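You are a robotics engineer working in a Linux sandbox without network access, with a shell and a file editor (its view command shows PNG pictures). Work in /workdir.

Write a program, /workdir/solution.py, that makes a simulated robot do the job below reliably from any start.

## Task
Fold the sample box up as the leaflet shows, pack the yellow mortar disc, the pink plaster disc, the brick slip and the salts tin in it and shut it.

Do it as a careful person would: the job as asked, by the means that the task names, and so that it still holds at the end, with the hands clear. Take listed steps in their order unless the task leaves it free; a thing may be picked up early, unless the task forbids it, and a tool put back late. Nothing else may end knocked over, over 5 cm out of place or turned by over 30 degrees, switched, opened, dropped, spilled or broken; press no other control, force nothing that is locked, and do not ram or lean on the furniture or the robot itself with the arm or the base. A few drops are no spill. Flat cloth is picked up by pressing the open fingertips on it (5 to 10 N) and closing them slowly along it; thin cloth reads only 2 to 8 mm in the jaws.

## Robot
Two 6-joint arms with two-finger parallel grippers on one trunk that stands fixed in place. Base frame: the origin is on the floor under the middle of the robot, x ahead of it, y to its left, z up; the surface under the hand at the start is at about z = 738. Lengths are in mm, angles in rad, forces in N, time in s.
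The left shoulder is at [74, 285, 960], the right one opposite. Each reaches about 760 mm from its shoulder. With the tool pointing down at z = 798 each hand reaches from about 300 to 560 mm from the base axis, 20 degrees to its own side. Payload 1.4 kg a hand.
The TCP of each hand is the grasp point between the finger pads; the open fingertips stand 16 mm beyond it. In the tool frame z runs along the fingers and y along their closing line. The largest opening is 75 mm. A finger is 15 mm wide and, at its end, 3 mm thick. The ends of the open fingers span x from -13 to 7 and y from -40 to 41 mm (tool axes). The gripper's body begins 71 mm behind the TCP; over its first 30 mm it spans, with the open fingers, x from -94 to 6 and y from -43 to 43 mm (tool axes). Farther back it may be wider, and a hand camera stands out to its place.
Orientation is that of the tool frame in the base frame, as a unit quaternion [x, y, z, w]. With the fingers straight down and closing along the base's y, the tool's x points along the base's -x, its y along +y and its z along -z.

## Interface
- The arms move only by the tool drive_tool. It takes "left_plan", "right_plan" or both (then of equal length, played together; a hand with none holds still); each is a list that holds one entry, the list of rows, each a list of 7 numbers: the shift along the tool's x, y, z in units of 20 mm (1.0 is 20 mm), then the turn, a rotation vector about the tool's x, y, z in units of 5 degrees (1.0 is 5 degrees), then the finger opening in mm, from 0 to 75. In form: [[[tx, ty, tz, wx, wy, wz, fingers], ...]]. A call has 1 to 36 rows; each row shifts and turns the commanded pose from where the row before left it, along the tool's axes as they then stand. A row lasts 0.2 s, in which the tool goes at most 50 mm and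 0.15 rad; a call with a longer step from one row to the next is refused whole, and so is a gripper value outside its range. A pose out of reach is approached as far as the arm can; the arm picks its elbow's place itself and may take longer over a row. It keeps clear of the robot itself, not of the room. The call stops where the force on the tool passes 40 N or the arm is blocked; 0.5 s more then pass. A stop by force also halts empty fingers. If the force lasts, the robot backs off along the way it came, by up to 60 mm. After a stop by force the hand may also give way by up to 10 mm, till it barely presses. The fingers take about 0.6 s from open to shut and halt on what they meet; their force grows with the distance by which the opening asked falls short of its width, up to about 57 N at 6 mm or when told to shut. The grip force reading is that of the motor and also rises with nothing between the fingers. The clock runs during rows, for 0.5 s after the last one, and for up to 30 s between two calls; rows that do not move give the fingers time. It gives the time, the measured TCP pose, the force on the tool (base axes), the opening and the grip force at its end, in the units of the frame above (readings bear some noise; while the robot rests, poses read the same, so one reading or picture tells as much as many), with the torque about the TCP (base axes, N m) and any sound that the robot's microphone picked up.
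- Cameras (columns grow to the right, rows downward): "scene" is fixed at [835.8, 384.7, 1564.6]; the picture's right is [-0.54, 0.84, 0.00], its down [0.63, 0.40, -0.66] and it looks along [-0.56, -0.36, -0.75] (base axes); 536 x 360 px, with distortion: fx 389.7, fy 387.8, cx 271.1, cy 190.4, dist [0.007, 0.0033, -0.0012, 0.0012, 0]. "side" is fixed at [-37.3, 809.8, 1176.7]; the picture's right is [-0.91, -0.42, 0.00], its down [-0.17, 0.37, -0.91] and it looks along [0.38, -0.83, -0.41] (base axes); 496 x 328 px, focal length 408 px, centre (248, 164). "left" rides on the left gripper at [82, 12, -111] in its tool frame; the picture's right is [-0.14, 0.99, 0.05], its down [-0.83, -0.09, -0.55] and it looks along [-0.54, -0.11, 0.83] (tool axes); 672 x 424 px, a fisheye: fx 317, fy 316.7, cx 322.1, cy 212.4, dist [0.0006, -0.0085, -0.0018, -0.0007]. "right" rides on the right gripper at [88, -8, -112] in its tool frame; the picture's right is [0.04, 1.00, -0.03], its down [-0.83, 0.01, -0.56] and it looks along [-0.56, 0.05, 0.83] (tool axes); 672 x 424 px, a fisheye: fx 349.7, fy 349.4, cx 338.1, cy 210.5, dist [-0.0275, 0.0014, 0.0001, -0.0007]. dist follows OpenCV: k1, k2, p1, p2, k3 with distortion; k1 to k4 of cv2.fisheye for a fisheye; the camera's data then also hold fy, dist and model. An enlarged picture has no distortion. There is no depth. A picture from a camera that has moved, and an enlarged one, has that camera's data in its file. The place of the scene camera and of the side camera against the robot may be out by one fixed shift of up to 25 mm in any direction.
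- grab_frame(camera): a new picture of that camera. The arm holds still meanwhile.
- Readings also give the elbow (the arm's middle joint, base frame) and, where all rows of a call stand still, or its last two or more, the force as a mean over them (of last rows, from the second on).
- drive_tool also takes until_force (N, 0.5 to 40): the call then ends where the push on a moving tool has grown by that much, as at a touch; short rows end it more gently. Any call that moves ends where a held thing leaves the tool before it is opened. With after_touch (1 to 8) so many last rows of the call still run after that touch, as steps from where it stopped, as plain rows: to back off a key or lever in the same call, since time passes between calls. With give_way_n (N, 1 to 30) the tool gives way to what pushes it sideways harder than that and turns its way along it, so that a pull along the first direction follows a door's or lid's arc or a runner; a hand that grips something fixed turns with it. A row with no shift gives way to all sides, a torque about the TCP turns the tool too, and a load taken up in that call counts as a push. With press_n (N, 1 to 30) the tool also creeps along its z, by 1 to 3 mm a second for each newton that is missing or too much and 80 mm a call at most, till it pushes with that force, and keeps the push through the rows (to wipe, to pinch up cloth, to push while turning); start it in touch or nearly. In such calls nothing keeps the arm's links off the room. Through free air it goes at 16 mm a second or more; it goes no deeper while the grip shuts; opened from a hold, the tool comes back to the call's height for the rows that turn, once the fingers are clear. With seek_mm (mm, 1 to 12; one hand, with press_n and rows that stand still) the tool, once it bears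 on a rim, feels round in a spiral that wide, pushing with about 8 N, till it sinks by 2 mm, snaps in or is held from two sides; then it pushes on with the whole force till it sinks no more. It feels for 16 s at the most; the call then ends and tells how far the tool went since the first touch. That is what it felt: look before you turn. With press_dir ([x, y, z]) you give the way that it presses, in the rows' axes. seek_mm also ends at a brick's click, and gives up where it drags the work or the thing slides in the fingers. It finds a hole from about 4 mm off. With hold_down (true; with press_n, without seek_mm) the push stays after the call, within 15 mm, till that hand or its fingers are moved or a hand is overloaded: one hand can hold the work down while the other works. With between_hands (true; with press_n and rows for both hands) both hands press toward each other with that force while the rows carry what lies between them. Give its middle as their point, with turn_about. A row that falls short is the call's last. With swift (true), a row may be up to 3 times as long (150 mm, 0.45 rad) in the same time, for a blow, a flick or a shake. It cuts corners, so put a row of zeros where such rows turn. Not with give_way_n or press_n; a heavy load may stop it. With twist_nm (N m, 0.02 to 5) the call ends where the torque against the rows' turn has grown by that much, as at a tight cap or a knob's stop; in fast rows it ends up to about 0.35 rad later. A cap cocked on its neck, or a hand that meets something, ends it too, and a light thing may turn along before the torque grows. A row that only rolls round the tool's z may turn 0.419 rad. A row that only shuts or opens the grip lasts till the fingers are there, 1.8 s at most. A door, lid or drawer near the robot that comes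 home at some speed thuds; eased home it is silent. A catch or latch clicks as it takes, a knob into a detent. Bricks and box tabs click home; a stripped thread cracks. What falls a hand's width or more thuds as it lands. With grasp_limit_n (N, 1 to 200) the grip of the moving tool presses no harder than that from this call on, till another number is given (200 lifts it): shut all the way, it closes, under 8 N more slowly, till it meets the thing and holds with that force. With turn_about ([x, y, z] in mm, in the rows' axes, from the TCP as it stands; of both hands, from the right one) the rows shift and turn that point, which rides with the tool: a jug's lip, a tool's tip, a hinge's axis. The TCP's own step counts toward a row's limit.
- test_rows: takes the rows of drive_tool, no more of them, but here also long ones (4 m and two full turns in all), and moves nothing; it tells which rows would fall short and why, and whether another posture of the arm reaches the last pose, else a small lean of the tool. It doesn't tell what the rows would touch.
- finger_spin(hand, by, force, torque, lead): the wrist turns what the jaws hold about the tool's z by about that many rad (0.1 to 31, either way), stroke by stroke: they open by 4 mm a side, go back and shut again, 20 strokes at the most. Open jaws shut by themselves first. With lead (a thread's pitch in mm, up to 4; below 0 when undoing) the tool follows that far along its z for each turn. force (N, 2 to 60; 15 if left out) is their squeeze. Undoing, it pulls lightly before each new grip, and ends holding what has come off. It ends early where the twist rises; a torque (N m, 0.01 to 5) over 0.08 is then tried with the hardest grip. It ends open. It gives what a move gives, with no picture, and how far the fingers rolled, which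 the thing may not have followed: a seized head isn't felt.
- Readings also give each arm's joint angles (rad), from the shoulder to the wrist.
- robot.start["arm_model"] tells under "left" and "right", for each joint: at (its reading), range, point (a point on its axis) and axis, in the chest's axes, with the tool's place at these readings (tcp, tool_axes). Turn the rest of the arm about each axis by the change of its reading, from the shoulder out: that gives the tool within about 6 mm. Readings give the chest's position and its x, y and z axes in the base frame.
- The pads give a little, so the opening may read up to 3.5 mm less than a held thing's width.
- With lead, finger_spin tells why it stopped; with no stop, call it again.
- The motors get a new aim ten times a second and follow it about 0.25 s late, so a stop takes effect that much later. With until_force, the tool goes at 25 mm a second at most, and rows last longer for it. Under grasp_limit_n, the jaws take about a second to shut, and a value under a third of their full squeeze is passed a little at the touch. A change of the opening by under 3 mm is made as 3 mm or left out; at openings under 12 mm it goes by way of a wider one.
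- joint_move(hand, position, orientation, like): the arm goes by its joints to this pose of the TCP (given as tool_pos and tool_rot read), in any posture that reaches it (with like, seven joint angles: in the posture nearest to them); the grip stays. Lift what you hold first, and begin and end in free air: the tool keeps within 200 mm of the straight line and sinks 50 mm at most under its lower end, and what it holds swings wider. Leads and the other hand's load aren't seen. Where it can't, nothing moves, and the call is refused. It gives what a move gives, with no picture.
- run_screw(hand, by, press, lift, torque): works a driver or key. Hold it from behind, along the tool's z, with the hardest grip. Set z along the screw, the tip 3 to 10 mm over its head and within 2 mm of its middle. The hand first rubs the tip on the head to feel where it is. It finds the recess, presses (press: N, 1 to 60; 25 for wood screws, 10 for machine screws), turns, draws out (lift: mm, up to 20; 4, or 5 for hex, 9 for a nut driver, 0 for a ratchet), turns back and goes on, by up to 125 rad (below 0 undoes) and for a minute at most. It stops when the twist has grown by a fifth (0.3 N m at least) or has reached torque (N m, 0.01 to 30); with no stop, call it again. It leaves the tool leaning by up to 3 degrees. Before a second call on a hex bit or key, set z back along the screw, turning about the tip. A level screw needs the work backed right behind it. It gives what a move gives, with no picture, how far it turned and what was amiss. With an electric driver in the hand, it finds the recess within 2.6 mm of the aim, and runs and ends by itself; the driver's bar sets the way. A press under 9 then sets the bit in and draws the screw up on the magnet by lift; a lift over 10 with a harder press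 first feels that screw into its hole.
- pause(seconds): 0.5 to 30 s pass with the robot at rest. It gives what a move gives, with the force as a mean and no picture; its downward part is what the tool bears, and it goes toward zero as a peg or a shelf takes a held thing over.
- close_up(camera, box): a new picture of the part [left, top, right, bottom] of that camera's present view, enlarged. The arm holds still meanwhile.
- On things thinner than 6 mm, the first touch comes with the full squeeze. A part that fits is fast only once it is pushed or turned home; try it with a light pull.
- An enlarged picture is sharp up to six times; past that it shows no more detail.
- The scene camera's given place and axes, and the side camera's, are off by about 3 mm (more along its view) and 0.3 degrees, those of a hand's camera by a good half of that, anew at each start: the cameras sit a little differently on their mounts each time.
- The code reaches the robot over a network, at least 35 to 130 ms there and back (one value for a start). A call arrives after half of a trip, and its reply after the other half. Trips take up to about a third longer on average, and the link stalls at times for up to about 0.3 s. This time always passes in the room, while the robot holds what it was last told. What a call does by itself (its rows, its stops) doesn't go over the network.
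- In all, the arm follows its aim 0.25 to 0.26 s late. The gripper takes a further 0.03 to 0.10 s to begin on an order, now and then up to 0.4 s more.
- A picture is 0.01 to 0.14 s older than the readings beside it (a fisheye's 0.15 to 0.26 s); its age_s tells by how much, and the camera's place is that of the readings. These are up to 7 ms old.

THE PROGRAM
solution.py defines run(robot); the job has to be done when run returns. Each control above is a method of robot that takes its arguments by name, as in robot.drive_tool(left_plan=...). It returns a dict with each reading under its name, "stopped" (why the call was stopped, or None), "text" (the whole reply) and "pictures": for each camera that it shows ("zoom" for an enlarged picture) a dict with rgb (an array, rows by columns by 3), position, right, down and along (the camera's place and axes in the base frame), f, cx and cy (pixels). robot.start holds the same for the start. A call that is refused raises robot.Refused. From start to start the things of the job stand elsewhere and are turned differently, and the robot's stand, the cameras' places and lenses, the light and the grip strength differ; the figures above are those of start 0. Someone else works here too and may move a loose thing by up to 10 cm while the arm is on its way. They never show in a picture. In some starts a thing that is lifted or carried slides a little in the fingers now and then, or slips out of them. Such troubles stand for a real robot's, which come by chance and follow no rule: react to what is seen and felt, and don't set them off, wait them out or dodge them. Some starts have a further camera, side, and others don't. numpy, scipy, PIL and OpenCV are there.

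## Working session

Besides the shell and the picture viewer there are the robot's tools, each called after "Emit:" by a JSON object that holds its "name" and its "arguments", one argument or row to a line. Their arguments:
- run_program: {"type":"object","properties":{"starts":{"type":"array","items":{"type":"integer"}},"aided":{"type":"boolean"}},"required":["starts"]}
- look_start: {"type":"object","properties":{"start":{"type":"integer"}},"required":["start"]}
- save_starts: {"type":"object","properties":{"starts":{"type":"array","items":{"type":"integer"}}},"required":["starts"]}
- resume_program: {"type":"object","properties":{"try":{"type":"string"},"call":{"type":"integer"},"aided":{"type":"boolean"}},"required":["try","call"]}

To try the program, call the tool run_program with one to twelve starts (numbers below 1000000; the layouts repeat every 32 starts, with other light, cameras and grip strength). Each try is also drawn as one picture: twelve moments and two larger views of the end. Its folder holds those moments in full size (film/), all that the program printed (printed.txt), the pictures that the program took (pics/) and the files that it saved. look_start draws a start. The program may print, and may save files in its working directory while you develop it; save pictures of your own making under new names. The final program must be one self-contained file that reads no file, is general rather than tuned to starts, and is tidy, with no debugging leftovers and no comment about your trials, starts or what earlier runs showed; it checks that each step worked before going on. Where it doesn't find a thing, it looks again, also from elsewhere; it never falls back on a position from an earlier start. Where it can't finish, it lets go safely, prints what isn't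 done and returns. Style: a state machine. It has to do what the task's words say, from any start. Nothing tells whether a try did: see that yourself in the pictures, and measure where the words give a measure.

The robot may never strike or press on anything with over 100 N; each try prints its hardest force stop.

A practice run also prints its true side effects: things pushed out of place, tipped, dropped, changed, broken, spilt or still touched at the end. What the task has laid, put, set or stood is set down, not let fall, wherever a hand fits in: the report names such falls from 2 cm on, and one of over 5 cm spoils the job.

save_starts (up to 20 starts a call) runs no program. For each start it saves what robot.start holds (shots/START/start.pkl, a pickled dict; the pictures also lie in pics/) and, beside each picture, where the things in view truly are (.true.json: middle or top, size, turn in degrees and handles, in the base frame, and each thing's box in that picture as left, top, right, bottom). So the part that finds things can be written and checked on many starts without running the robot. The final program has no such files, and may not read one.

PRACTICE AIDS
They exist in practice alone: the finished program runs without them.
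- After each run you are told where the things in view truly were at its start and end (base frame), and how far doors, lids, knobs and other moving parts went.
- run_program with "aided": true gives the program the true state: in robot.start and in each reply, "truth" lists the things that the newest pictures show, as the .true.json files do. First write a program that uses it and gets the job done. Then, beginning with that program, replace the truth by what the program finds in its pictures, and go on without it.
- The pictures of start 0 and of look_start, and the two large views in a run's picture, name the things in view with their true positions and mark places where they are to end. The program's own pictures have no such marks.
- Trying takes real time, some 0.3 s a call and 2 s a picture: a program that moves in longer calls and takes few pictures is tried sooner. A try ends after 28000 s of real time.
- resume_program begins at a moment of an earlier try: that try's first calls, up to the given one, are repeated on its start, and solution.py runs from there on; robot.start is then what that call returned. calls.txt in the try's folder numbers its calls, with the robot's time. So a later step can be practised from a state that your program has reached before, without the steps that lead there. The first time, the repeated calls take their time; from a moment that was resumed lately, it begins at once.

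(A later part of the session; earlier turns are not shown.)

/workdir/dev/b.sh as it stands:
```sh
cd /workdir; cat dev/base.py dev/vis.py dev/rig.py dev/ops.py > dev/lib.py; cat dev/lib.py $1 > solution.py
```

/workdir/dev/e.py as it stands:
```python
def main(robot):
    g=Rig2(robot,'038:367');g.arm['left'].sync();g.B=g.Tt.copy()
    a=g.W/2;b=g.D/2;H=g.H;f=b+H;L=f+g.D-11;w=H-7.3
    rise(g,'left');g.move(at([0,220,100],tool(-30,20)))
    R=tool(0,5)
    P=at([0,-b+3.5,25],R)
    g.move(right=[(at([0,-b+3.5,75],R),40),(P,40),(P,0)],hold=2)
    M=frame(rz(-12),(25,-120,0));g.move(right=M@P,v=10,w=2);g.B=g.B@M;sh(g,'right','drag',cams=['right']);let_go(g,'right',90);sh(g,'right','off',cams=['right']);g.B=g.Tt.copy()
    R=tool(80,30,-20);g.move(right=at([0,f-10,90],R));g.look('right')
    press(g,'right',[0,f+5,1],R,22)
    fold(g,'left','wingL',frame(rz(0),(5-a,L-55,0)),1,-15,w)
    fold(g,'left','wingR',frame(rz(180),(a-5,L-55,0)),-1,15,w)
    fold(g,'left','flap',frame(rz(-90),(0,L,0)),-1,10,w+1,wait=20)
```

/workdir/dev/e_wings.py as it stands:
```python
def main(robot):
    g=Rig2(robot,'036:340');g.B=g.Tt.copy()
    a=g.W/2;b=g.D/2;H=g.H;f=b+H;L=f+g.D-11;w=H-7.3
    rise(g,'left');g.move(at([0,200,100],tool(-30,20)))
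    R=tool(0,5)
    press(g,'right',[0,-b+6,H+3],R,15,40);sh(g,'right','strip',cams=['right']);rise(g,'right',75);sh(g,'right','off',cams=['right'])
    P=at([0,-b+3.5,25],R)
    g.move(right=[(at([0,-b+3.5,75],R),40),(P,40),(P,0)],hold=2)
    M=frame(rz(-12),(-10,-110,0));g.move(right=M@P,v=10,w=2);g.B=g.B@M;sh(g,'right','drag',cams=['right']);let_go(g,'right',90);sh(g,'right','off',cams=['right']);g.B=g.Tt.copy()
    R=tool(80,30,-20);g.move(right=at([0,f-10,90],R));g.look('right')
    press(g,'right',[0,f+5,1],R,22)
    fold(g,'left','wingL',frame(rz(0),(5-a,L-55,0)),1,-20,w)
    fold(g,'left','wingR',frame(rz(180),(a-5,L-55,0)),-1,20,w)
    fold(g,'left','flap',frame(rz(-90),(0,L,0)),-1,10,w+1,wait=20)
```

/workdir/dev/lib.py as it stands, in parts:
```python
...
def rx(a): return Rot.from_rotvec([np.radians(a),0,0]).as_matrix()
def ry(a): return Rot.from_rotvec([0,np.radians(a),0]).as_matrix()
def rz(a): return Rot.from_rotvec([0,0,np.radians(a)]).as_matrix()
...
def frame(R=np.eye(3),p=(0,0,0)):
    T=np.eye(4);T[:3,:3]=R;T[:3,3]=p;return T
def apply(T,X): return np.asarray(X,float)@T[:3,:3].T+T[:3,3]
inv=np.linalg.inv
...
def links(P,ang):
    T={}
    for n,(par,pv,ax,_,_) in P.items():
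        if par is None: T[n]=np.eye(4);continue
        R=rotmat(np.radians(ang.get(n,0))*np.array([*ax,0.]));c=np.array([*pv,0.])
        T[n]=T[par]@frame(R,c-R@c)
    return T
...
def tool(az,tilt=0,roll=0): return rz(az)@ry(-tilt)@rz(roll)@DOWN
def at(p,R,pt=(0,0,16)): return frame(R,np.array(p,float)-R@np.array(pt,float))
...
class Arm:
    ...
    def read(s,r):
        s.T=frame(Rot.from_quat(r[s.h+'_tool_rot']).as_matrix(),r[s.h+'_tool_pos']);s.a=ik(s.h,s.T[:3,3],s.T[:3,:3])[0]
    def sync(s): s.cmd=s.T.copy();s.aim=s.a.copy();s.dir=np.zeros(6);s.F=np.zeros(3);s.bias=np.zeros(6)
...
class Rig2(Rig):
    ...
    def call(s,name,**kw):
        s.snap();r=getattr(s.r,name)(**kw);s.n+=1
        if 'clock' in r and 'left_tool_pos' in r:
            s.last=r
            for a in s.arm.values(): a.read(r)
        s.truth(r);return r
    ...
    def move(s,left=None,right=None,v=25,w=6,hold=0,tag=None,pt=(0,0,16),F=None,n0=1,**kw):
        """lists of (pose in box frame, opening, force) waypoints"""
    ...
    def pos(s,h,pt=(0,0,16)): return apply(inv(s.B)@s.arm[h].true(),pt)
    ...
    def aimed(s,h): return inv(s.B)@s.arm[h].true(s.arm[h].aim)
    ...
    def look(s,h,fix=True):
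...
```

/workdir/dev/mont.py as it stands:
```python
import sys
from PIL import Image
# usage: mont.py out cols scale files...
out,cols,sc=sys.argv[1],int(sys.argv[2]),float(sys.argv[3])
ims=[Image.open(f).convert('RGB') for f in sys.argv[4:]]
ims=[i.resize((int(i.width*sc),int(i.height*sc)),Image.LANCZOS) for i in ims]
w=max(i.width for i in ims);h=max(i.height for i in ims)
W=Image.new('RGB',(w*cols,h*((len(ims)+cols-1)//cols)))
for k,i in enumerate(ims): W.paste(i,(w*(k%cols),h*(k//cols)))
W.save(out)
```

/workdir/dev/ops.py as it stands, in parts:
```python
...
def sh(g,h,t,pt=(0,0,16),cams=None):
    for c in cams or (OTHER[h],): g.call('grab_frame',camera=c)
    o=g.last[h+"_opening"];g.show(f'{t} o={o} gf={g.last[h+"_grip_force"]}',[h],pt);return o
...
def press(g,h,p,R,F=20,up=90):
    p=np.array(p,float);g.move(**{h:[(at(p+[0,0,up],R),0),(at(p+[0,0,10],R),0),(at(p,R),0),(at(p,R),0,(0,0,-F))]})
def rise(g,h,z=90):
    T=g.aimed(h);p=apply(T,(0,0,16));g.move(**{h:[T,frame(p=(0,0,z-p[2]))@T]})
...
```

Emit:
{"name": "resume_program", "arguments": {
  "try": "038_start0",
  "call": 367,
  "aided": true
}}

```text
start 0: the program ran to its end; ended at 880 s after 69 calls; force stops 0; side effects: post box lid is still touched; picture: runs/041_start0/film.png
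truly, at the start (base frame, mm): sample box middle [411.0, 42.0, 740.0], turned 15.0 degrees; yellow mortar disc middle [455.0, -254.0, 747.0], turned 60.0 degrees; sample box inside top [411.0, 44.0, 741.0], turned 15.0 degrees; pink plaster disc middle [247.0, -174.0, 747.0], turned -177.0 degrees; brick slip middle [371.0, -262.0, 747.0], turned 89.0 degrees; salts tin middle [307.0, -386.0, 748.0], turned 97.0 degrees; sample box left side middle [290.0, 10.0, 740.0], turned to 0.0 degrees (shut 90.0, open 0.0); sample box left back ear middle [261.0, 122.0, 740.0], turned to 0.0 degrees (shut 90.0, open 0.0); sample box left front ear middle [319.0, -101.0, 740.0], turned to -0.0 degrees (shut 90.0, open 0.0); sample box back wall middle [381.0, 156.0, 740.0], turned to -0.0 degrees (shut 90.0, open 0.0); sample box front wall middle [441.0, -71.0, 740.0], turned to -0.0 degrees (shut 90.0, open 0.0); sample box left lid wing middle [241.0, 239.0, 740.0], turned to 0.0 degrees (shut 90.0, open 0.0); sample box wall top middle [449.0, -102.0, 740.0], turned to -0.0 degrees (shut 90.0, open 0.0); sample box inner wall middle [457.0, -132.0, 740.0], turned to -0.0 degrees (shut 90.0, open 0.0); sample box lid middle [353.0, 264.0, 740.0], turned to 0.0 degrees (shut 90.0, open 0.0); sample box right side middle [533.0, 74.0, 740.0], turned to 0.0 degrees (shut 90.0, open 0.0)
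truly, at the end (base frame, mm): sample box middle [444.0, -69.0, 740.0], turned 4.0 degrees; yellow mortar disc middle [455.0, -254.0, 747.0], turned 60.0 degrees; sample box inside top [444.0, -68.0, 741.0], turned 4.0 degrees; brick slip middle [371.0, -262.0, 747.0], turned 89.0 degrees; salts tin middle [307.0, -386.0, 748.0], turned 97.0 degrees; sample box back wall middle [436.0, 48.0, 740.0], turned to -0.0 degrees (shut 90.0, open 0.0); sample box lid middle [427.0, 160.0, 740.0], turned to 0.1 degrees (shut 90.0, open 0.0); sample box left back ear middle [369.0, 20.0, 767.0], turned to 72.7 degrees (shut 90.0, open 0.0); sample box lid flap middle [419.0, 267.0, 741.0], turned to 3.9 degrees (shut 90.0, open 0.0); sample box right back ear middle [507.0, 32.0, 768.0], turned to 69.4 degrees (shut 90.0, open 0.0); sample box left lid wing middle [313.0, 155.0, 744.0], turned to 11.9 degrees (shut 90.0, open 0.0); sample box right lid wing middle [541.0, 172.0, 740.0], turned to 0.2 degrees (shut 90.0, open 0.0); sample box left side middle [348.0, -76.0, 768.0], turned to 91.3 degrees (shut 90.0, open 0.0); sample box right side middle [541.0, -62.0, 768.0], turned to 90.1 degrees (shut 90.0, open 0.0); sample box inner wall middle [451.0, -151.0, 769.0], turned to 99.5 degrees (shut 90.0, open 0.0); sample box wall top middle [451.0, -155.0, 796.0], turned to 79.7 degrees (shut 90.0, open 0.0)
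truly, parts that move: sample box left side turns from 90 (shut) to 0 (open) degrees: 0 at the start, 0 to 91.3 on the way, 91.3 at the end; sample box left back ear turns from 90 (shut) to 0 (open) degrees: 0 at the start, 0 to 72.7 on the way, 72.7 at the end; sample box left front ear turns from 90 (shut) to 0 (open) degrees: -0 at the start, -0 to 89.7 on the way, 89.6 at the end; sample box back wall turns from 90 (shut) to 0 (open) degrees: -0 at the start, -0.1 to -0 on the way, -0 at the end; sample box front wall turns from 90 (shut) to 0 (open) degrees: -0 at the start, -0 to 90.1 on the way, 89.6 at the end; sample box left lid wing turns from 90 (shut) to 0 (open) degrees: 0 at the start, 0 to 35.4 on the way, 11.9 at the end; sample box wall top turns from 90 (shut) to 0 (open) degrees: -0 at the start, -0 to 80.1 on the way, 79.7 at the end; sample box inner wall turns from 90 (shut) to 0 (open) degrees: -0 at the start, -0 to 100.4 on the way, 99.5 at the end
372 drag o=8.7 gf=56.8: r[-1.7 -82.5 21.3] e[-1.7 3. -3.7] F[0.3 -0.4 2.3] box[-1 6 0] 0/0 inner=100
375 off o=29.6 gf=0.0: r[-2.1 -84.4 84.9] e[-2.1 1.1 -5.1] F[0. -0.3 5. ] box[-1 6 0] 0/0 
look right [-0.1 -6.3 -1.6 -0.4 -0.3 -0.9] (93, 103, 0.2) 
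look left [ 2.9 -1.2  1.6 -0.3  0.  -0.8] (70, 85, 0.16) 
385 touch o=57.0 gf=0.2: l[-85.6 262.7 0.1] e[-3.6 5.9 -1.4] F[0.5 -0.8 -4.7] 
387 press o=57.4 gf=1.5: l[-91.4 267.1 -4.5] e[-8.4 10.3 -6. ] F[-1.4 -0.5 -22.2] 
389 lift o=44.1 gf=6.8: l[-90.2 266.4 -3.6] e[-4.9 9.6 -6.5] F[1.1 -0.9 -20.8] wingL=35
392 open o=74.9 gf=0.0: l[-90.5 264. 5.4] e[-7.5 7.2 -2.6] F[1.3 -1. -0.9] wingL=12
396 wingL o=39.9 gf=0.0: l[-61.6 264.8 -0.4] e[-8.1 8. -3.3] F[0.8 -1.1 -8.2] 
398 off o=39.9 gf=0.0: l[-103.4 259.2 72.7] e[-6.4 2.4 -2.3] F[0.3 -0. 4.2] 
look left [-1.8 -1.8  1.1 -0.1 -0.  -0.2] (102, 154, 0.27) 
404 touch o=57.8 gf=0.1: l[78.5 263.9 3. ] e[-3.5 7.1 1.5] F[-0.3 -1.1 -4.3] 
406 press o=57.4 gf=0.1: l[78.4 266.5 -2.8] e[-4.6 9.7 -4.3] F[-0.1 -0.2 -21.2] 
408 lift o=4.9 gf=0.1: l[61.2 265.5 -15.9] e[-24.1 8.7 -18.8] F[-2.2 0.6 -19.7] 
411 open o=74.9 gf=0.2: l[77.7 263.5 6.4] e[-5.3 6.7 -1.6] F[0. -0.9 1.6] 
415 wingR o=39.1 gf=0.0: l[73.5 270.4 20.5] e[19.9 13.6 17.6] F[1.7 -2.8 -21. ] 
417 off o=39.9 gf=0.1: l[90.2 262.7 63.6] e[-6.8 5.9 -11.4] F[0.1 -0.7 5.3] 
look left [ 0.6 -1.4  1.  -0.4  0.6 -0.2] (76, 98, 0.22) 
423 touch o=59.3 gf=0.5: l[-7.6 304.7 0.8] e[-7.6 2.9 -0.7] F[0.6 -0.7 -4.2] 
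425 press o=59.3 gf=0.9: l[-11.1 306.3 -2.2] e[-11.1 3.5 -3.7] F[-0.4 0.2 -23.8] 
427 lift o=37.2 gf=0.1: l[-9.3 296.1 -4.4] e[-9.3 -9.4 -7.6] F[0.2 1. -23.3] flap=4
{'the left forearm leant on something, up to 5 N': ''}
430 open o=74.9 gf=0.1: l[-8.8 309. 5.2] e[-8.8 6.2 -2.8] F[0.8 -0.9 3.3] 
434 flap o=39.9 gf=0.0: l[-11.7 276.8 1.7] e[-11.7 4.4 -1.2] F[1.2 -0.6 -12.6] 
436 off o=39.9 gf=0.0: l[-5.2 321.6 72.7] e[-5.2 4.8 -2.3] F[0.2 -1.2 3.2]
```

```bash
cd /workdir && cat >> dev/ops.py <<'EOF'
def pinch_up(g,h,C,s,lean,w,tmax=34,cams=None,N=26,d=None):
    R=rx(lean)@tool(-90*s,0);d=d or min(11,(75-w)/2);o0=min(75,w+d+8);o=w+d
    def T(o,t,d,z=1.5): return C@at([d,0,z],ry(t)@R,(0,s*o/2,16))
    p=lambda o:(0,s*o/2,16)
    g.move(**{h:[(T(o0,-2.5,d,80),o0),(T(o0,-2.5,d,35),o0)]},grasp_limit_n=200);g.look(h)
    g.move(**{h:[T(o0,-2.5,d,8),T(o0,-2.5,d),(T(o0,-2.5,d),o0,(0,0,-5)),(T(o0,-2.5,d),o0,(0,0,-N))]},pt=p(25));sh(g,h,'press',p(o0),cams)
    g.move(**{h:[(T(o,-2.8,d),0,(0,0,-N))]},pt=p(25),n0=3,hold=3,grasp_limit_n=16);o=sh(g,h,'shut',p(o),cams)
    g.move(**{h:[(T(o-t/6,t,d),0) for t in (-2,0,3,10,20,tmax)]},F=(0,0,-N),pt=p(o-15),w=4);o=sh(g,h,'lift',p(o-6),cams)
    g.move(**{h:[(T(o,tmax,d),0,(0,0,-14)),(T(75,tmax,d),75,(0,0,-3)),(T(75,20,d,6),75)]},pt=p(60))
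    g.move(**{h:(T(75,0,d,8),75)},grasp_limit_n=200);sh(g,h,'open',p(75),cams);g.B=g.Tt.copy()
def resync(g,h):
    A=g.arm[h];T=A.T.copy();r=g.call('joint_move',hand=h,position=[float(x) for x in T[:3,3]],orientation=[float(x) for x in Rot.from_matrix(T[:3,:3]).as_quat()],like=g.last[h+'_joint angles'])
    print('resync',A.T[:3,3]-T[:3,3],[l for l in r['text'].split('\n') if not l.startswith(('left','right','chest'))]);A.sync();A.cmd=T
EOF
sed -i "s/    R=tool(0,5)/    R=tool(0,5);'Fake' in str(robot) or resync(g,'left');'Fake' in str(robot) or resync(g,'right')/" dev/e.py; sh dev/b.sh dev/e.py; python3 dev/dry.py 038:367
```

```text
dry ok
```

Emit:
{"name": "resume_program", "arguments": {
  "try": "038_start0",
  "call": 367,
  "aided": true
}}

```text
start 0: the program ran to its end; ended at 882 s after 68 calls; force stops 0; side effects: post box lid is still touched; picture: runs/042_start0/film.png
truly, at the start (base frame, mm): sample box middle [411.0, 42.0, 740.0], turned 15.0 degrees; yellow mortar disc middle [455.0, -254.0, 747.0], turned 60.0 degrees; sample box inside top [411.0, 44.0, 741.0], turned 15.0 degrees; pink plaster disc middle [247.0, -174.0, 747.0], turned -177.0 degrees; brick slip middle [371.0, -262.0, 747.0], turned 89.0 degrees; salts tin middle [307.0, -386.0, 748.0], turned 97.0 degrees; sample box left side middle [290.0, 10.0, 740.0], turned to 0.0 degrees (shut 90.0, open 0.0); sample box left back ear middle [261.0, 122.0, 740.0], turned to 0.0 degrees (shut 90.0, open 0.0); sample box left front ear middle [319.0, -101.0, 740.0], turned to -0.0 degrees (shut 90.0, open 0.0); sample box back wall middle [381.0, 156.0, 740.0], turned to -0.0 degrees (shut 90.0, open 0.0); sample box front wall middle [441.0, -71.0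, 740.0], turned to -0.0 degrees (shut 90.0, open 0.0); sample box left lid wing middle [241.0, 239.0, 740.0], turned to 0.0 degrees (shut 90.0, open 0.0); sample box wall top middle [449.0, -102.0, 740.0], turned to -0.0 degrees (shut 90.0, open 0.0); sample box inner wall middle [457.0, -132.0, 740.0], turned to -0.0 degrees (shut 90.0, open 0.0); sample box lid middle [353.0, 264.0, 740.0], turned to 0.0 degrees (shut 90.0, open 0.0); sample box right side middle [533.0, 74.0, 740.0], turned to 0.0 degrees (shut 90.0, open 0.0)
truly, at the end (base frame, mm): sample box middle [441.0, -64.0, 740.0], turned 2.0 degrees; yellow mortar disc middle [455.0, -254.0, 747.0], turned 60.0 degrees; sample box inside top [441.0, -63.0, 741.0], turned 2.0 degrees; brick slip middle [371.0, -262.0, 747.0], turned 89.0 degrees; salts tin middle [307.0, -386.0, 748.0], turned 97.0 degrees; sample box back wall middle [437.0, 53.0, 740.0], turned to -0.0 degrees (shut 90.0, open 0.0); sample box lid flap middle [431.0, 244.0, 763.0], turned to 103.7 degrees (shut 90.0, open 0.0); sample box left back ear middle [370.0, 28.0, 767.0], turned to 72.7 degrees (shut 90.0, open 0.0); sample box lid middle [434.0, 165.0, 740.0], turned to 0.0 degrees (shut 90.0, open 0.0); sample box right back ear middle [508.0, 34.0, 768.0], turned to 69.4 degrees (shut 90.0, open 0.0); sample box right lid wing middle [540.0, 173.0, 757.0], turned to 51.0 degrees (shut 90.0, open 0.0); sample box left lid wing middle [320.0, 165.0, 747.0], turned to 19.5 degrees (shut 90.0, open 0.0); sample box left side middle [345.0, -67.0, 768.0], turned to 91.3 degrees (shut 90.0, open 0.0); sample box right side middle [538.0, -61.0, 768.0], turned to 90.1 degrees (shut 90.0, open 0.0); sample box inner wall middle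 [444.0, -147.0, 769.0], turned to 99.5 degrees (shut 90.0, open 0.0); sample box wall top middle [444.0, -150.0, 796.0], turned to 79.6 degrees (shut 90.0, open 0.0)
truly, parts that move: sample box left side turns from 90 (shut) to 0 (open) degrees: 0 at the start, 0 to 91.3 on the way, 91.3 at the end; sample box left back ear turns from 90 (shut) to 0 (open) degrees: 0 at the start, 0 to 72.7 on the way, 72.7 at the end; sample box left front ear turns from 90 (shut) to 0 (open) degrees: -0 at the start, -0 to 89.7 on the way, 89.6 at the end; sample box back wall turns from 90 (shut) to 0 (open) degrees: -0 at the start, -0.2 to -0 on the way, -0 at the end; sample box front wall turns from 90 (shut) to 0 (open) degrees: -0 at the start, -0 to 90.1 on the way, 89.6 at the end; sample box left lid wing turns from 90 (shut) to 0 (open) degrees: 0 at the start, 0 to 39.2 on the way, 19.5 at the end; sample box wall top turns from 90 (shut) to 0 (open) degrees: -0 at the start, -0 to 79.9 on the way, 79.6 at the end; sample box inner wall turns from 90 (shut) to 0 (open) degrees: -0 at the start, -0 to 100.6 on the way, 99.5 at the end
resync [-0.1 -0.9 -0.3] ['clock: 751.0']
resync [ 0.2 -0.4 -0.3] ['clock: 751.9']
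374 drag o=8.7 gf=56.6: r[-0.4 -79.6 23.5] e[-0.4 5.9 -1.5] F[0.4 -0.8 1.4] box[-1 9 0] 0/0 inner=100
377 off o=29.6 gf=0.0: r[-1.9 -84.6 86.1] e[-1.9 0.9 -3.9] F[-0.1 -0.5 4.7] box[-1 9 0] 0/0 inner=100
look right [-0.  -6.4 -1.9 -0.3 -0.3 -0.8] (93, 101, 0.17) 
look left [ 3.  -1.6  1.6 -0.3  0.1 -0.8] (73, 86, 0.19) 
386 press o=67.6 gf=0.0: l[-91.4 262.6 -5.6] e[-10.4 5.8 -7.1] F[2. 0.6 -25.5] 
388 shut o=54.7 gf=7.7: l[-89.1 262.4 -3.8] e[-8.1 5.6 -5.3] F[2.1 0.5 -25.7] 
390 lift o=45.2 gf=6.6: l[-90.5 261.7 -3. ] e[-9.3 4.9 -4.6] F[2.1 -0.1 -21. ] wingL=39
393 open o=74.9 gf=0.0: l[-82.3 257.6 6.2] e[-1.3 0.9 -1.8] F[-0. 0.3 2.2] wingL=15
397 wingL o=40.7 gf=3.7: l[-126.1 267.4 11. ] e[-72.5 10.6 8.1] F[6.3 0.1 -13.8] box[-3 2 0] -2/0 wingL=19
399 off o=39.9 gf=0.0: l[-96.6 255.3 74.2] e[0.4 -1.5 -0.8] F[-0.3 0.8 3.6] box[-3 2 0] -2/0 
look left [-4.5 -0.6  1.7 -0.  -0.1  0.4] (95, 148, 0.37) 
404 press o=67.6 gf=0.1: l[73.5 259. -3.8] e[-7.5 2.2 -5.3] F[-2.2 -0. -25. ] 
406 shut o=56.2 gf=10.5: l[79.7 258.6 -3.9] e[-1.3 1.8 -5.4] F[-1.7 -0.2 -22.7] 
408 lift o=34.6 gf=0.0: l[71.9 257.4 -9.4] e[-9.3 0.6 -10.9] F[-3.2 1.2 -20.1] wingR=10
411 open o=74.9 gf=0.1: l[78.1 258.1 15.1] e[-2.9 1.3 7.1] F[0.3 -0.4 -1.5] 
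415 wingR o=39.5 gf=0.0: l[88.2 254.6 32.7] e[34.7 -2.2 29.9] F[2.5 -1.8 -23.4] wingR=90
417 off o=39.9 gf=0.0: l[94.2 255.7 70.6] e[-2.8 -1. -4.4] F[-0.5 0.7 4.4] wingR=51
look left [ 1.6 -0.8  0.2 -0.4  0.7 -0.4] (64, 92, 0.14) 
422 press o=68.8 gf=0.0: l[-6.9 303.7 -3.8] e[-6.9 2.9 -5.3] F[-0.1 -1.7 -23.7] 
424 shut o=58.9 gf=9.4: l[-7.4 302.9 -3.6] e[-7.4 2.2 -5.1] F[-0.1 -2.4 -24.4] 
426 lift o=46.4 gf=6.1: l[-4.9 304.6 -2.8] e[-4.9 3.7 -4.4] F[-0.3 -1.3 -23.2] flap=39
429 open o=74.9 gf=0.0: l[-2.9 300. 5.3] e[-2.9 -0.8 -2.7] F[0.3 0.5 2.5] flap=16
433 flap o=40.3 gf=0.3: l[-0. 273.9 4.8] e[-0. 1.6 1.9] F[0.7 -0.6 -13.9] flap=172
435 off o=39.9 gf=0.1: l[-0.8 316.4 71.5] e[-0.8 -0.4 -3.5] F[-0.6 0.2 4.7] flap=104
```

```bash
cd /workdir && ls runs/042_start0/pics | grep left.png | tr '\n' ' '; F=$(ls runs/042_start0/pics/*left.png); python3 dev/mont.py dev/m.png 3 0.7 $(echo "$F" | tail -21 | sed -n '4,6p;11,13p')
```

```text
440_left.png 442_left.png 444_left.png 446_left.png 449_left.png 454_left.png 456_left.png 459_left.png 461_left.png 463_left.png 465_left.png 468_left.png 472_left.png 475_left.png 478_left.png 480_left.png 482_left.png 484_left.png 487_left.png 492_left.png 494_left.png 
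```

View /workdir/dev/m.png

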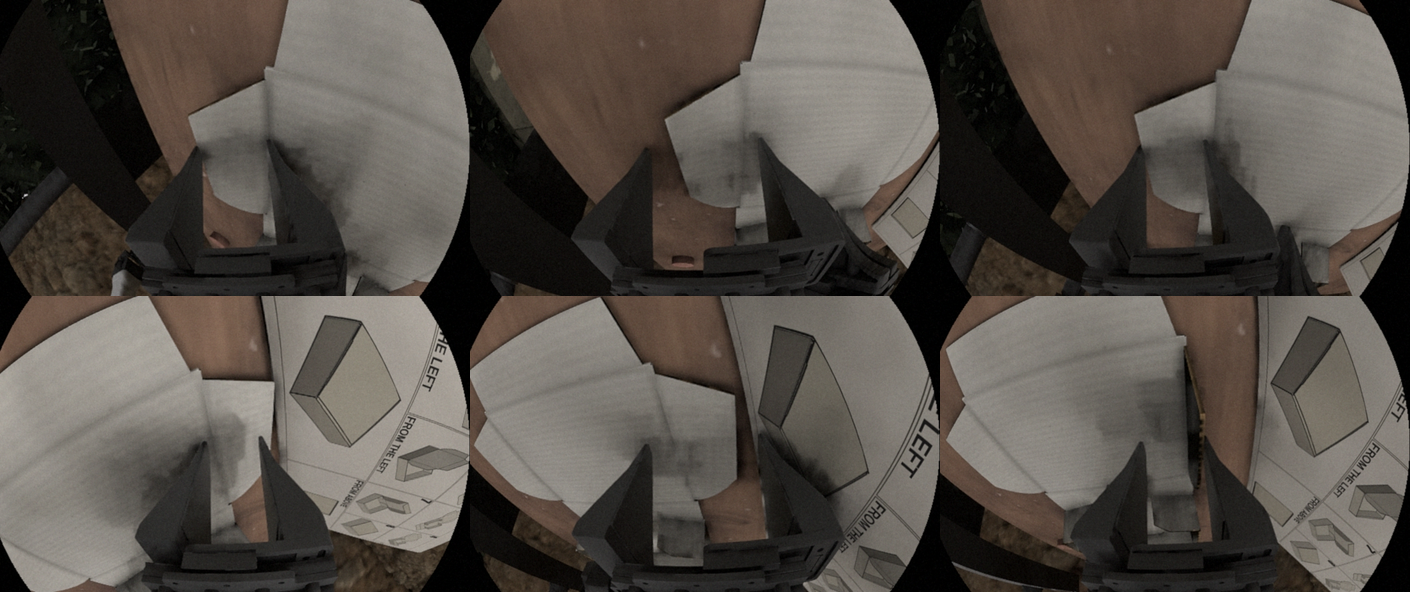

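```bash
cd /workdir && cp dev/e.py dev/e_wings.py && cat > dev/e.py <<'EOF'
def arc(g,h,n,C,s,lean,w,end=178,Fe=10):
    R=rx(lean)@tool(-90*s,0)
    o=40;f=(0,-s*o/2,16);u=10
    def W(th,on=1):
        if th<=90: q=ry(th)@[-w,0,-1.5]-[0,0,u];F=ry(th)@[4,0,2] if th<60 else [2,0,0]
        else: q=ry(th)@[u-w,0,-1.5];F=ry(th)@[0,0,3 if th<end else Fe]
        return (C@at(q,R,f),o,C[:3,:3]@F*on)
    g.move(**{h:[(C@at([-w-8,0,22],R,f),o),C@at([-w-8,0,0],R,f),C@at([-w+4,0,0],R,f)]},pt=f,v=8);sh(g,h,'in',f,cams=[h])
    for t in (14,22,30,40,50,60,75,90,105,120,135,150,165,end):
        g.move(**{h:W(t)},pt=f,v=8);sh(g,h,t,f,cams=[h])
def main(robot):
    g=Rig2(robot,'042:393');g.B=g.Tt.copy()
    a=g.W/2;b=g.D/2;H=g.H;f=b+H;L=f+g.D-11;w=H-7.3
    arc(g,'left','wingL',frame(rz(0),(5-a,L-55,0)),1,-15,w)
EOF
sh dev/b.sh dev/e.py; python3 dev/dry.py 042:393
```

```text
dry ok
```

Emit:
{"name": "resume_program", "arguments": {
  "try": "042_start0",
  "call": 393,
  "aided": true
}}

```text
start 0: the program ran to its end; ended at 804 s after 30 calls; force stops 0; side effects: post box lid is still touched; post box left dust is still touched; picture: runs/043_start0/film.png
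truly, at the start (base frame, mm): sample box middle [411.0, 42.0, 740.0], turned 15.0 degrees; yellow mortar disc middle [455.0, -254.0, 747.0], turned 60.0 degrees; sample box inside top [411.0, 44.0, 741.0], turned 15.0 degrees; pink plaster disc middle [247.0, -174.0, 747.0], turned -177.0 degrees; brick slip middle [371.0, -262.0, 747.0], turned 89.0 degrees; salts tin middle [307.0, -386.0, 748.0], turned 97.0 degrees; sample box left side middle [290.0, 10.0, 740.0], turned to 0.0 degrees (shut 90.0, open 0.0); sample box left back ear middle [261.0, 122.0, 740.0], turned to 0.0 degrees (shut 90.0, open 0.0); sample box left front ear middle [319.0, -101.0, 740.0], turned to -0.0 degrees (shut 90.0, open 0.0); sample box back wall middle [381.0, 156.0, 740.0], turned to -0.0 degrees (shut 90.0, open 0.0); sample box front wall middle [441.0, -71.0, 740.0], turned to -0.0 degrees (shut 90.0, open 0.0); sample box left lid wing middle [241.0, 239.0, 740.0], turned to 0.0 degrees (shut 90.0, open 0.0); sample box wall top middle [449.0, -102.0, 740.0], turned to -0.0 degrees (shut 90.0, open 0.0); sample box inner wall middle [457.0, -132.0, 740.0], turned to -0.0 degrees (shut 90.0, open 0.0); sample box lid middle [353.0, 264.0, 740.0], turned to 0.0 degrees (shut 90.0, open 0.0); sample box right side middle [533.0, 74.0, 740.0], turned to 0.0 degrees (shut 90.0, open 0.0)
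truly, at the end (base frame, mm): sample box middle [441.0, -65.0, 740.0], turned 2.0 degrees; yellow mortar disc middle [455.0, -254.0, 747.0], turned 60.0 degrees; sample box inside top [441.0, -63.0, 741.0], turned 2.0 degrees; brick slip middle [371.0, -262.0, 747.0], turned 89.0 degrees; salts tin middle [307.0, -386.0, 748.0], turned 97.0 degrees; sample box left lid wing middle [319.0, 164.0, 748.0], turned to 21.6 degrees (shut 90.0, open 0.0); sample box back wall middle [437.0, 53.0, 740.0], turned to -0.1 degrees (shut 90.0, open 0.0); sample box left back ear middle [369.0, 27.0, 767.0], turned to 72.7 degrees (shut 90.0, open 0.0); sample box lid middle [433.0, 165.0, 740.0], turned to 0.1 degrees (shut 90.0, open 0.0); sample box right back ear middle [507.0, 34.0, 768.0], turned to 69.4 degrees (shut 90.0, open 0.0); sample box lid flap middle [429.0, 272.0, 740.0], turned to 0.1 degrees (shut 90.0, open 0.0); sample box right lid wing middle [547.0, 173.0, 740.0], turned to 0.2 degrees (shut 90.0, open 0.0); sample box left side middle [345.0, -68.0, 768.0], turned to 91.3 degrees (shut 90.0, open 0.0); sample box right side middle [538.0, -61.0, 768.0], turned to 90.1 degrees (shut 90.0, open 0.0); sample box inner wall middle [444.0, -147.0, 769.0], turned to 99.5 degrees (shut 90.0, open 0.0); sample box wall top middle [445.0, -151.0, 796.0], turned to 79.6 degrees (shut 90.0, open 0.0)
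truly, parts that move: sample box left side turns from 90 (shut) to 0 (open) degrees: 0 at the start, 0 to 91.3 on the way, 91.3 at the end; sample box left back ear turns from 90 (shut) to 0 (open) degrees: 0 at the start, 0 to 72.7 on the way, 72.7 at the end; sample box left front ear turns from 90 (shut) to 0 (open) degrees: -0 at the start, -0 to 89.7 on the way, 89.6 at the end; sample box back wall turns from 90 (shut) to 0 (open) degrees: -0 at the start, -0.2 to -0 on the way, -0.1 at the end; sample box front wall turns from 90 (shut) to 0 (open) degrees: -0 at the start, -0 to 90.1 on the way, 89.6 at the end; sample box left lid wing turns from 90 (shut) to 0 (open) degrees: 0 at the start, 0 to 57.7 on the way, 21.6 at the end; sample box wall top turns from 90 (shut) to 0 (open) degrees: -0 at the start, -0 to 79.9 on the way, 79.6 at the end; sample box inner wall turns from 90 (shut) to 0 (open) degrees: -0 at the start, -0 to 100.6 on the way, 99.5 at the end
395 in o=39.5 gf=0.1: l[-149.8 258.8 2.5] e[-13.3 2. 2.5] F[1.7 -0.2 -3.3] wingL=2
397 14 o=40.3 gf=3.2: l[-136.8 256.2 2.7] e[2.7 -0.5 2.4] F[4.4 -0.9 -2. ] wingL=10
399 22 o=40.3 gf=2.0: l[-136. 256.7 5.8] e[1.5 -0.1 -1. ] F[4.1 0.7 6.7] wingL=13
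401 30 o=40.3 gf=2.4: l[-134.5 256.5 11.3] e[0.2 -0.3 -1.6] F[4.1 1.1 7.6] wingL=20
403 40 o=40.3 gf=2.0: l[-132.2 256.6 17.1] e[-2.1 -0.2 -2.9] F[4.3 1.2 6.5] wingL=27
405 50 o=40.3 gf=2.3: l[-129.6 256.8 22.1] e[-5.3 0. -4.1] F[4.4 1.3 6.2] wingL=34
407 60 o=40.3 gf=1.6: l[-130.1 255.7 28.2] e[-12.5 -1. -3. ] F[3.4 1.3 3.5] wingL=35 lid=3
409 75 o=40.3 gf=1.8: l[-126.7 256.7 31.9] e[-20.7 -0.1 -4.5] F[4.3 1.5 4.3] wingL=40
411 90 o=40.3 gf=3.1: l[-120.2 259.8 33.7] e[-26.7 3. -4.7] F[4.9 1.1 4. ] box[-1 1 0] -1/0 wingL=48 lid=2
413 105 o=40.7 gf=3.4: l[-112.5 260.7 36.6] e[-29. 3.9 -1. ] F[6.1 0.4 -1. ] box[-1 1 0] -1/0 wingL=58 lid=0
415 120 o=40.7 gf=3.5: l[-113.6 260.9 35.3] e[-39.6 4.1 1.2] F[7. 0.5 -2.7] box[-1 1 0] -1/0 wingL=56
417 135 o=40.7 gf=5.1: l[-119.7 261.2 29.3] e[-53.9 4.4 1. ] F[8.5 0.8 -3.1] box[-1 1 0] -1/0 wingL=46
419 150 o=40.7 gf=4.3: l[-124.5 262.6 21.7] e[-65.1 5.8 1.1] F[9. 1.1 -3.1] box[-2 1 0] -1/0 wingL=34
421 165 o=40.7 gf=4.3: l[-126.9 264.4 12.8] e[-71.7 7.6 1.4] F[8.8 1. -3.4] box[-3 1 0] -2/0 wingL=22
423 178 o=40.7 gf=4.0: l[-127.6 264.8 11.5] e[-74. 8. 8.6] F[6.6 0.5 -13.9] box[-3 1 0] -2/0
```

```bash
cd /workdir && cat >> dev/ops.py <<'EOF'
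def arc(g,h,n,C,s,lean,w,end=178,Fe=12,wait=10):
    R=rx(lean)@tool(-90*s,0);o=75;f=(0,-s*o/2,16);u=10
    g.move(**{h:[(C@at([-w-8,0,8],R,f),o),(C@at([-w-8,0,-1],R,f),o,(0,0,-2)),(C@at([-w+1,0,-1],R,f),o,C[:3,:3]@[4,0,0])]},pt=f,v=8)
    log=[]
    for i in range(16):
        p=apply(inv(C),g.pos(h,f));c=u if p[0]<-1 else 0
        th=np.degrees(np.arctan2(p[2]+c,-p[0]));r=np.hypot(p[2]+c,p[0]);log.append((int(th),int(r)))
        if th>end-25: break
        if not c: r=np.clip(r,w-18,w-10)
        t=th+18;q=ry(t)@[-r,0,0]-[0,0,c];F=ry(t)@[np.interp(t,[40,80],[5,0]),0,3]
        g.move(**{h:(C@at(q,R,f),o,C[:3,:3]@F)},pt=f,v=6)
    print(log)
    W=lambda t,F=0:(C@at(ry(t)@[-r,0,-1.5],R,f),o,C[:3,:3]@ry(t)@[0,0,F])
    g.move(**{h:[W(end-5,3),W(end,Fe)]},pt=f,v=8);g.call('pause',seconds=wait);sh(g,h,n,f,cams=[h])
    g.move(**{h:[W(end),W(140),W(100),C@at([-15,0,45],R,f),C@at([-15,0,75],R,f)]},pt=f);sh(g,h,'off',cams=[h]);g.B=g.Tt.copy()
EOF
cat > dev/e.py <<'EOF'
def main(robot):
    g=Rig2(robot,'042:393');g.B=g.Tt.copy()
    a=g.W/2;b=g.D/2;H=g.H;f=b+H;L=f+g.D-11;w=H-7.3
    arc(g,'left','wingL',frame(rz(0),(5-a,L-55,0)),1,-15,w)
    rise(g,'right',20);press(g,'right',[-20,f-20,1],tool(80,30,0),22,20)
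    for x in (('wingR',frame(rz(180),(a-5,L-45,0)),-1,15,w),('flap',frame(rz(-90),(0,L,0)),-1,10,w+1)):
        pinch_up(g,'left',*x[1:],cams=['left']);arc(g,'left',*x)
EOF
sh dev/b.sh dev/e.py; python3 dev/dry.py 042:393
```

```text
dry ok
```

Emit:
{"name": "resume_program", "arguments": {
  "try": "042_start0",
  "call": 393,
  "aided": true
}}

```text
start 0: the program ran to its end; ended at 919 s after 86 calls; force stops 0; side effects: post box back is still touched; post box left back ear is still touched; picture: runs/044_start0/film.png
truly, at the start (base frame, mm): sample box middle [411.0, 42.0, 740.0], turned 15.0 degrees; yellow mortar disc middle [455.0, -254.0, 747.0], turned 60.0 degrees; sample box inside top [411.0, 44.0, 741.0], turned 15.0 degrees; pink plaster disc middle [247.0, -174.0, 747.0], turned -177.0 degrees; brick slip middle [371.0, -262.0, 747.0], turned 89.0 degrees; salts tin middle [307.0, -386.0, 748.0], turned 97.0 degrees; sample box left side middle [290.0, 10.0, 740.0], turned to 0.0 degrees (shut 90.0, open 0.0); sample box left back ear middle [261.0, 122.0, 740.0], turned to 0.0 degrees (shut 90.0, open 0.0); sample box left front ear middle [319.0, -101.0, 740.0], turned to -0.0 degrees (shut 90.0, open 0.0); sample box back wall middle [381.0, 156.0, 740.0], turned to -0.0 degrees (shut 90.0, open 0.0); sample box front wall middle [441.0, -71.0, 740.0], turned to -0.0 degrees (shut 90.0, open 0.0); sample box left lid wing middle [241.0, 239.0, 740.0], turned to 0.0 degrees (shut 90.0, open 0.0); sample box wall top middle [449.0, -102.0, 740.0], turned to -0.0 degrees (shut 90.0, open 0.0); sample box inner wall middle [457.0, -132.0, 740.0], turned to -0.0 degrees (shut 90.0, open 0.0); sample box lid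 middle [353.0, 264.0, 740.0], turned to 0.0 degrees (shut 90.0, open 0.0); sample box right side middle [533.0, 74.0, 740.0], turned to 0.0 degrees (shut 90.0, open 0.0)
truly, at the end (base frame, mm): sample box middle [445.0, -64.0, 740.0], turned 5.0 degrees; yellow mortar disc middle [455.0, -254.0, 747.0], turned 60.0 degrees; sample box inside top [445.0, -62.0, 741.0], turned 5.0 degrees; pink plaster disc middle [247.0, -174.0, 747.0], turned -177.0 degrees; brick slip middle [371.0, -262.0, 747.0], turned 89.0 degrees; salts tin middle [307.0, -386.0, 748.0], turned 97.0 degrees; sample box back wall middle [434.0, 53.0, 740.0], turned to -0.0 degrees (shut 90.0, open 0.0); sample box left back ear middle [369.0, 23.0, 767.0], turned to 75.5 degrees (shut 90.0, open 0.0); sample box lid flap middle [417.0, 243.0, 763.0], turned to 103.5 degrees (shut 90.0, open 0.0); sample box right back ear middle [506.0, 38.0, 768.0], turned to 69.4 degrees (shut 90.0, open 0.0); sample box lid middle [424.0, 165.0, 740.0], turned to 0.0 degrees (shut 90.0, open 0.0); sample box left lid wing middle [320.0, 159.0, 758.0], turned to 57.0 degrees (shut 90.0, open 0.0); sample box right lid wing middle [529.0, 178.0, 758.0], turned to 55.6 degrees (shut 90.0, open 0.0); sample box left side middle [349.0, -73.0, 768.0], turned to 91.3 degrees (shut 90.0, open 0.0); sample box right side middle [542.0, -55.0, 768.0], turned to 90.1 degrees (shut 90.0, open 0.0); sample box inner wall middle [452.0, -146.0, 769.0], turned to 99.5 degrees (shut 90.0, open 0.0)
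truly, parts that move: sample box left side turns from 90 (shut) to 0 (open) degrees: 0 at the start, 0 to 91.3 on the way, 91.3 at the end; sample box left back ear turns from 90 (shut) to 0 (open) degrees: 0 at the start, 0 to 76 on the way, 75.5 at the end; sample box left front ear turns from 90 (shut) to 0 (open) degrees: -0 at the start, -0 to -0 on the way, -0 at the end; sample box back wall turns from 90 (shut) to 0 (open) degrees: -0 at the start, -0.2 to -0 on the way, -0 at the end; sample box front wall turns from 90 (shut) to 0 (open) degrees: -0 at the start, -0 to 89.6 on the way, 89.6 at the end; sample box left lid wing turns from 90 (shut) to 0 (open) degrees: 0 at the start, 0 to 98 on the way, 57 at the end; sample box wall top turns from 90 (shut) to 0 (open) degrees: -0 at the start, -0 to -0 on the way, -0 at the end; sample box inner wall turns from 90 (shut) to 0 (open) degrees: -0 at the start, -0 to 99.5 on the way, 99.5 at the end
[(12, 45), (29, 44), (41, 45), (49, 46), (60, 47), (69, 47), (69, 49), (70, 51), (70, 52), (70, 52), (70, 52), (70, 52), (70, 52), (70, 52), (70, 52), (70, 52)]
413 wingL o=74.5 gf=0.1: l[-89.6 264.9 11.7] e[-50.3 8.1 8.4] F[4. -0.6 -16.2] wingL=98
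415 off o=74.9 gf=0.0: l[-71.2 258.8 73.1] e[-1.7 2.1 -1.9] F[-0.8 0.3 5.7] box[-1 1 0] -0/0 wingL=57
look left [-3.8 -0.7  1.4 -0.  -0.1  0.2] (105, 157, 0.3) 
422 press o=67.6 gf=0.1: l[76.8 270.7 -4.9] e[-4.2 3.9 -6.4] F[-2.3 -0.3 -24.8] bearL=76
424 shut o=56.6 gf=9.7: l[80.5 269.8 -3.4] e[-0.5 3. -4.9] F[-1.7 -0.4 -23.1] 
426 lift o=43.3 gf=13.6: l[81.3 269. -6.5] e[0.2 2.2 -8.1] F[-6.6 1.1 -16.3] wingR=39
429 open o=74.9 gf=0.0: l[80.6 266.1 12.2] e[-0.4 -0.7 4.2] F[-0.1 0. -0.7] wingR=16
[(14, 42), (31, 40), (40, 41), (47, 42), (53, 44), (57, 46), (62, 47), (68, 50), (76, 49), (93, 36), (101, 35), (103, 34), (105, 32), (106, 31), (106, 31), (106, 31)]
449 wingR o=74.9 gf=2.0: l[83.1 267.3 5.3] e[22.3 0.5 2.7] F[-2.4 -0.4 -11.6] box[1 1 0] 1/0 wingR=95
451 off o=74.9 gf=0.0: l[67.4 268.2 67.7] e[-2.1 1.4 -7.3] F[-0.5 0.3 5.1] box[1 1 0] 1/0 wingR=56
look left [ 2.7 -1.9  0.9 -0.5  0.8 -0.4] (73, 108, 0.18) 
456 press o=68.4 gf=0.0: l[-7.1 302.2 -3.4] e[-7.1 1.4 -4.9] F[-0.1 -1.3 -22.6] 
458 shut o=58.1 gf=9.6: l[-7.4 302.3 -2.9] e[-7.4 1.5 -4.4] F[0.1 -2.3 -24.6] 
460 lift o=44.1 gf=7.8: l[-5. 306.3 -2.4] e[-5. 5.4 -4. ] F[-0.4 -1.4 -23.3] flap=39
463 open o=74.9 gf=0.0: l[-2.1 300.4 6.5] e[-2.1 -0.3 -1.5] F[0.1 0.5 2.7] flap=16
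[(13, 43), (31, 43), (42, 44), (50, 47), (59, 49), (71, 51), (87, 49), (106, 38), (121, 37), (137, 37), (153, 37)]
477 flap o=74.9 gf=0.1: l[-2. 274.5 4.6] e[-2. 0.6 1.8] F[0.9 -0.4 -14.8] flap=172
479 off o=74.9 gf=0.0: l[-1.3 289. 71.4] e[-1.3 -0.3 -3.6] F[-0.5 0.2 4.8] flap=104
```

```bash
cd /workdir && cat > dev/e.py <<'EOF'
def over(g,h,n,C,R,r=38,Fe=12):
    W=lambda t,F=0:(C@at(ry(t)@[-r,0,-4],R),0,C[:3,:3]@ry(t)@[0,0,F])
    g.move(**{h:[(C@at([-48,0,70],R),0),C@at([-48,0,18],R)]})
    g.move(**{h:[W(t,2) for t in range(40,175,15)]+[W(178,Fe)]},v=8);g.call('pause',seconds=10);sh(g,h,n,cams=[h])
    g.move(**{h:[W(178),W(140),W(100),C@at([-15,0,45],R),C@at([-15,0,75],R)]});sh(g,h,'off',cams=[h]);g.B=g.Tt.copy()
def main(robot):
    g=Rig2(robot,'044:479');g.B=g.Tt.copy()
    a=g.W/2;b=g.D/2;H=g.H;f=b+H;L=f+g.D-11;w=H-7.3
    rise(g,'right',15);press(g,'right',[0,f-25,1],tool(90,41,0),22,15)
    over(g,'left','wingL',frame(rz(0),(5-a,L-55,0)),rx(-22)@tool(-90,0))
    over(g,'left','wingR',frame(rz(180),(a-5,L-55,0)),rx(22)@tool(90,0))
    rise(g,'right',90);press(g,'right',[0,-30,1],tool(50,25,-30),22)
    R=tool(0,12);P=lambda p,l:links(g.P,{'back':p,'lid':l})['lid']
    G=at([0,L-1,22],R)
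    g.move([(at([0,L-4,75],R),50),(G,50),(G,0)],hold=2)
    for p,l in ((5,5),(12,12),(20,20)):
        g.move(P(p,l)@G,v=10);sh(g,'left',(p,l),cams=['left'])
    g.move([(g.aimed('left'),50)],hold=3);g.move(P(20,20)@at([0,L-4,75],R));sh(g,'left','off',cams=['left','scene'])
EOF
sh dev/b.sh dev/e.py; python3 dev/dry.py 044:479
```

```text
2, 12) o=55 gf=0.0: l[-0.4 286.1 97.8] e[-0.4 -0.1 -1.5] F[0. -0. -0.] 
502 (20, 20) o=55 gf=0.0: l[-0.1 254.1 141.4] e[-0.1 -0.4 -1.2] F[0. 0. -0.] 

                                     ~~~~~~^^^^^^^^^^^^^^^^^^^^^^^^^^^
  File "/workdir/solution.py", line 264, in move
    if min(m,(c-LO).min(),(HI-c).min())<0.005: raise RuntimeError(f'unreachable {h} {apply(inv(s.B)@T,(0,0,16))} {np.degrees(c)} {m}')
                                               ^^^^^^^^^^^^^^^^^^^^^^^^^^^^^^^^^^^^^^^^^^^^^^^^^^^^^^^^^^^^^^^^^^^^^^^^^^^^^^^^^^^^^^^
RuntimeError: unreachable left [ -0.  230.2 168.4] [-33.6  50.8 -34.9  90.9  36.7 -42.9] -0.07248878566948291
```

```bash
cd /workdir && python3 - <<'EOF'
s=open('dev/e.py').read()
s=s[:s.index("    R=tool(0,12);P=")]+'''    R=ry(-14)@tool(-90,35);P=lambda p,l:links(g.P,{'back':p,'lid':l})['lid']
    G=at([a-5-5,L-85,20],R);U=at([a-5-16,L-70,65],R)
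    g.move([(at([a-20,L-70,80],R),40),(U,40),(G,40),(G,0)],hold=2)
    for p,l in ((5,10),(12,30),(20,50)):
        g.move(P(p,l)@G,v=10);sh(g,'left',(p,l),cams=['left'])
    g.move([(g.aimed('left'),40)],hold=3);sh(g,'left','off',cams=['left','scene'])
'''
open('dev/e.py','w').write(s)
EOF
sh dev/b.sh dev/e.py; python3 dev/dry.py 044:479
```

```text
(5, 10) o=55 gf=0.0: l[86.8 218.2 45.2] e[-0.2 -0.4 -0.2] F[0. -0. -0.] 
500 (12, 30) o=55 gf=0.0: l[85.6 191.3 78.8] e[-1.4 0.1 -2.5] F[0. -0. -0.] 

,l)@G,v=10);sh(g,'left',(p,l),cams=['left'])
    ~~~~~~^^^^^^^^^^^^^^^
  File "/workdir/solution.py", line 264, in move
    if min(m,(c-LO).min(),(HI-c).min())<0.005: raise RuntimeError(f'unreachable {h} {apply(inv(s.B)@T,(0,0,16))} {np.degrees(c)} {m}')
                                               ^^^^^^^^^^^^^^^^^^^^^^^^^^^^^^^^^^^^^^^^^^^^^^^^^^^^^^^^^^^^^^^^^^^^^^^^^^^^^^^^^^^^^^^
RuntimeError: unreachable left [ 87.  164.2  95.8] [-36.2  80.6 -76.2  92.8  25.6  55.2] -0.10564645001146822
```

```bash
cd /workdir && sed -i "s/R=ry(-14)@tool(-90,35);/R=ry(0)@tool(-90,42);/; s/G=at(\[a-5-5,L-85,20\],R);U=at(\[a-5-16,L-70,65\],R)/G=at([5-a,L-75,22],R);U=at([5-a,L-70,65],R)/; s/at(\[a-20,L-70,80\],R)/at([5-a,L-70,85],R)/; s/(20,50)):/(15,50)):/" dev/e.py; sh dev/b.sh dev/e.py; python3 dev/dry.py 044:479
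```

```text
dry ok
```

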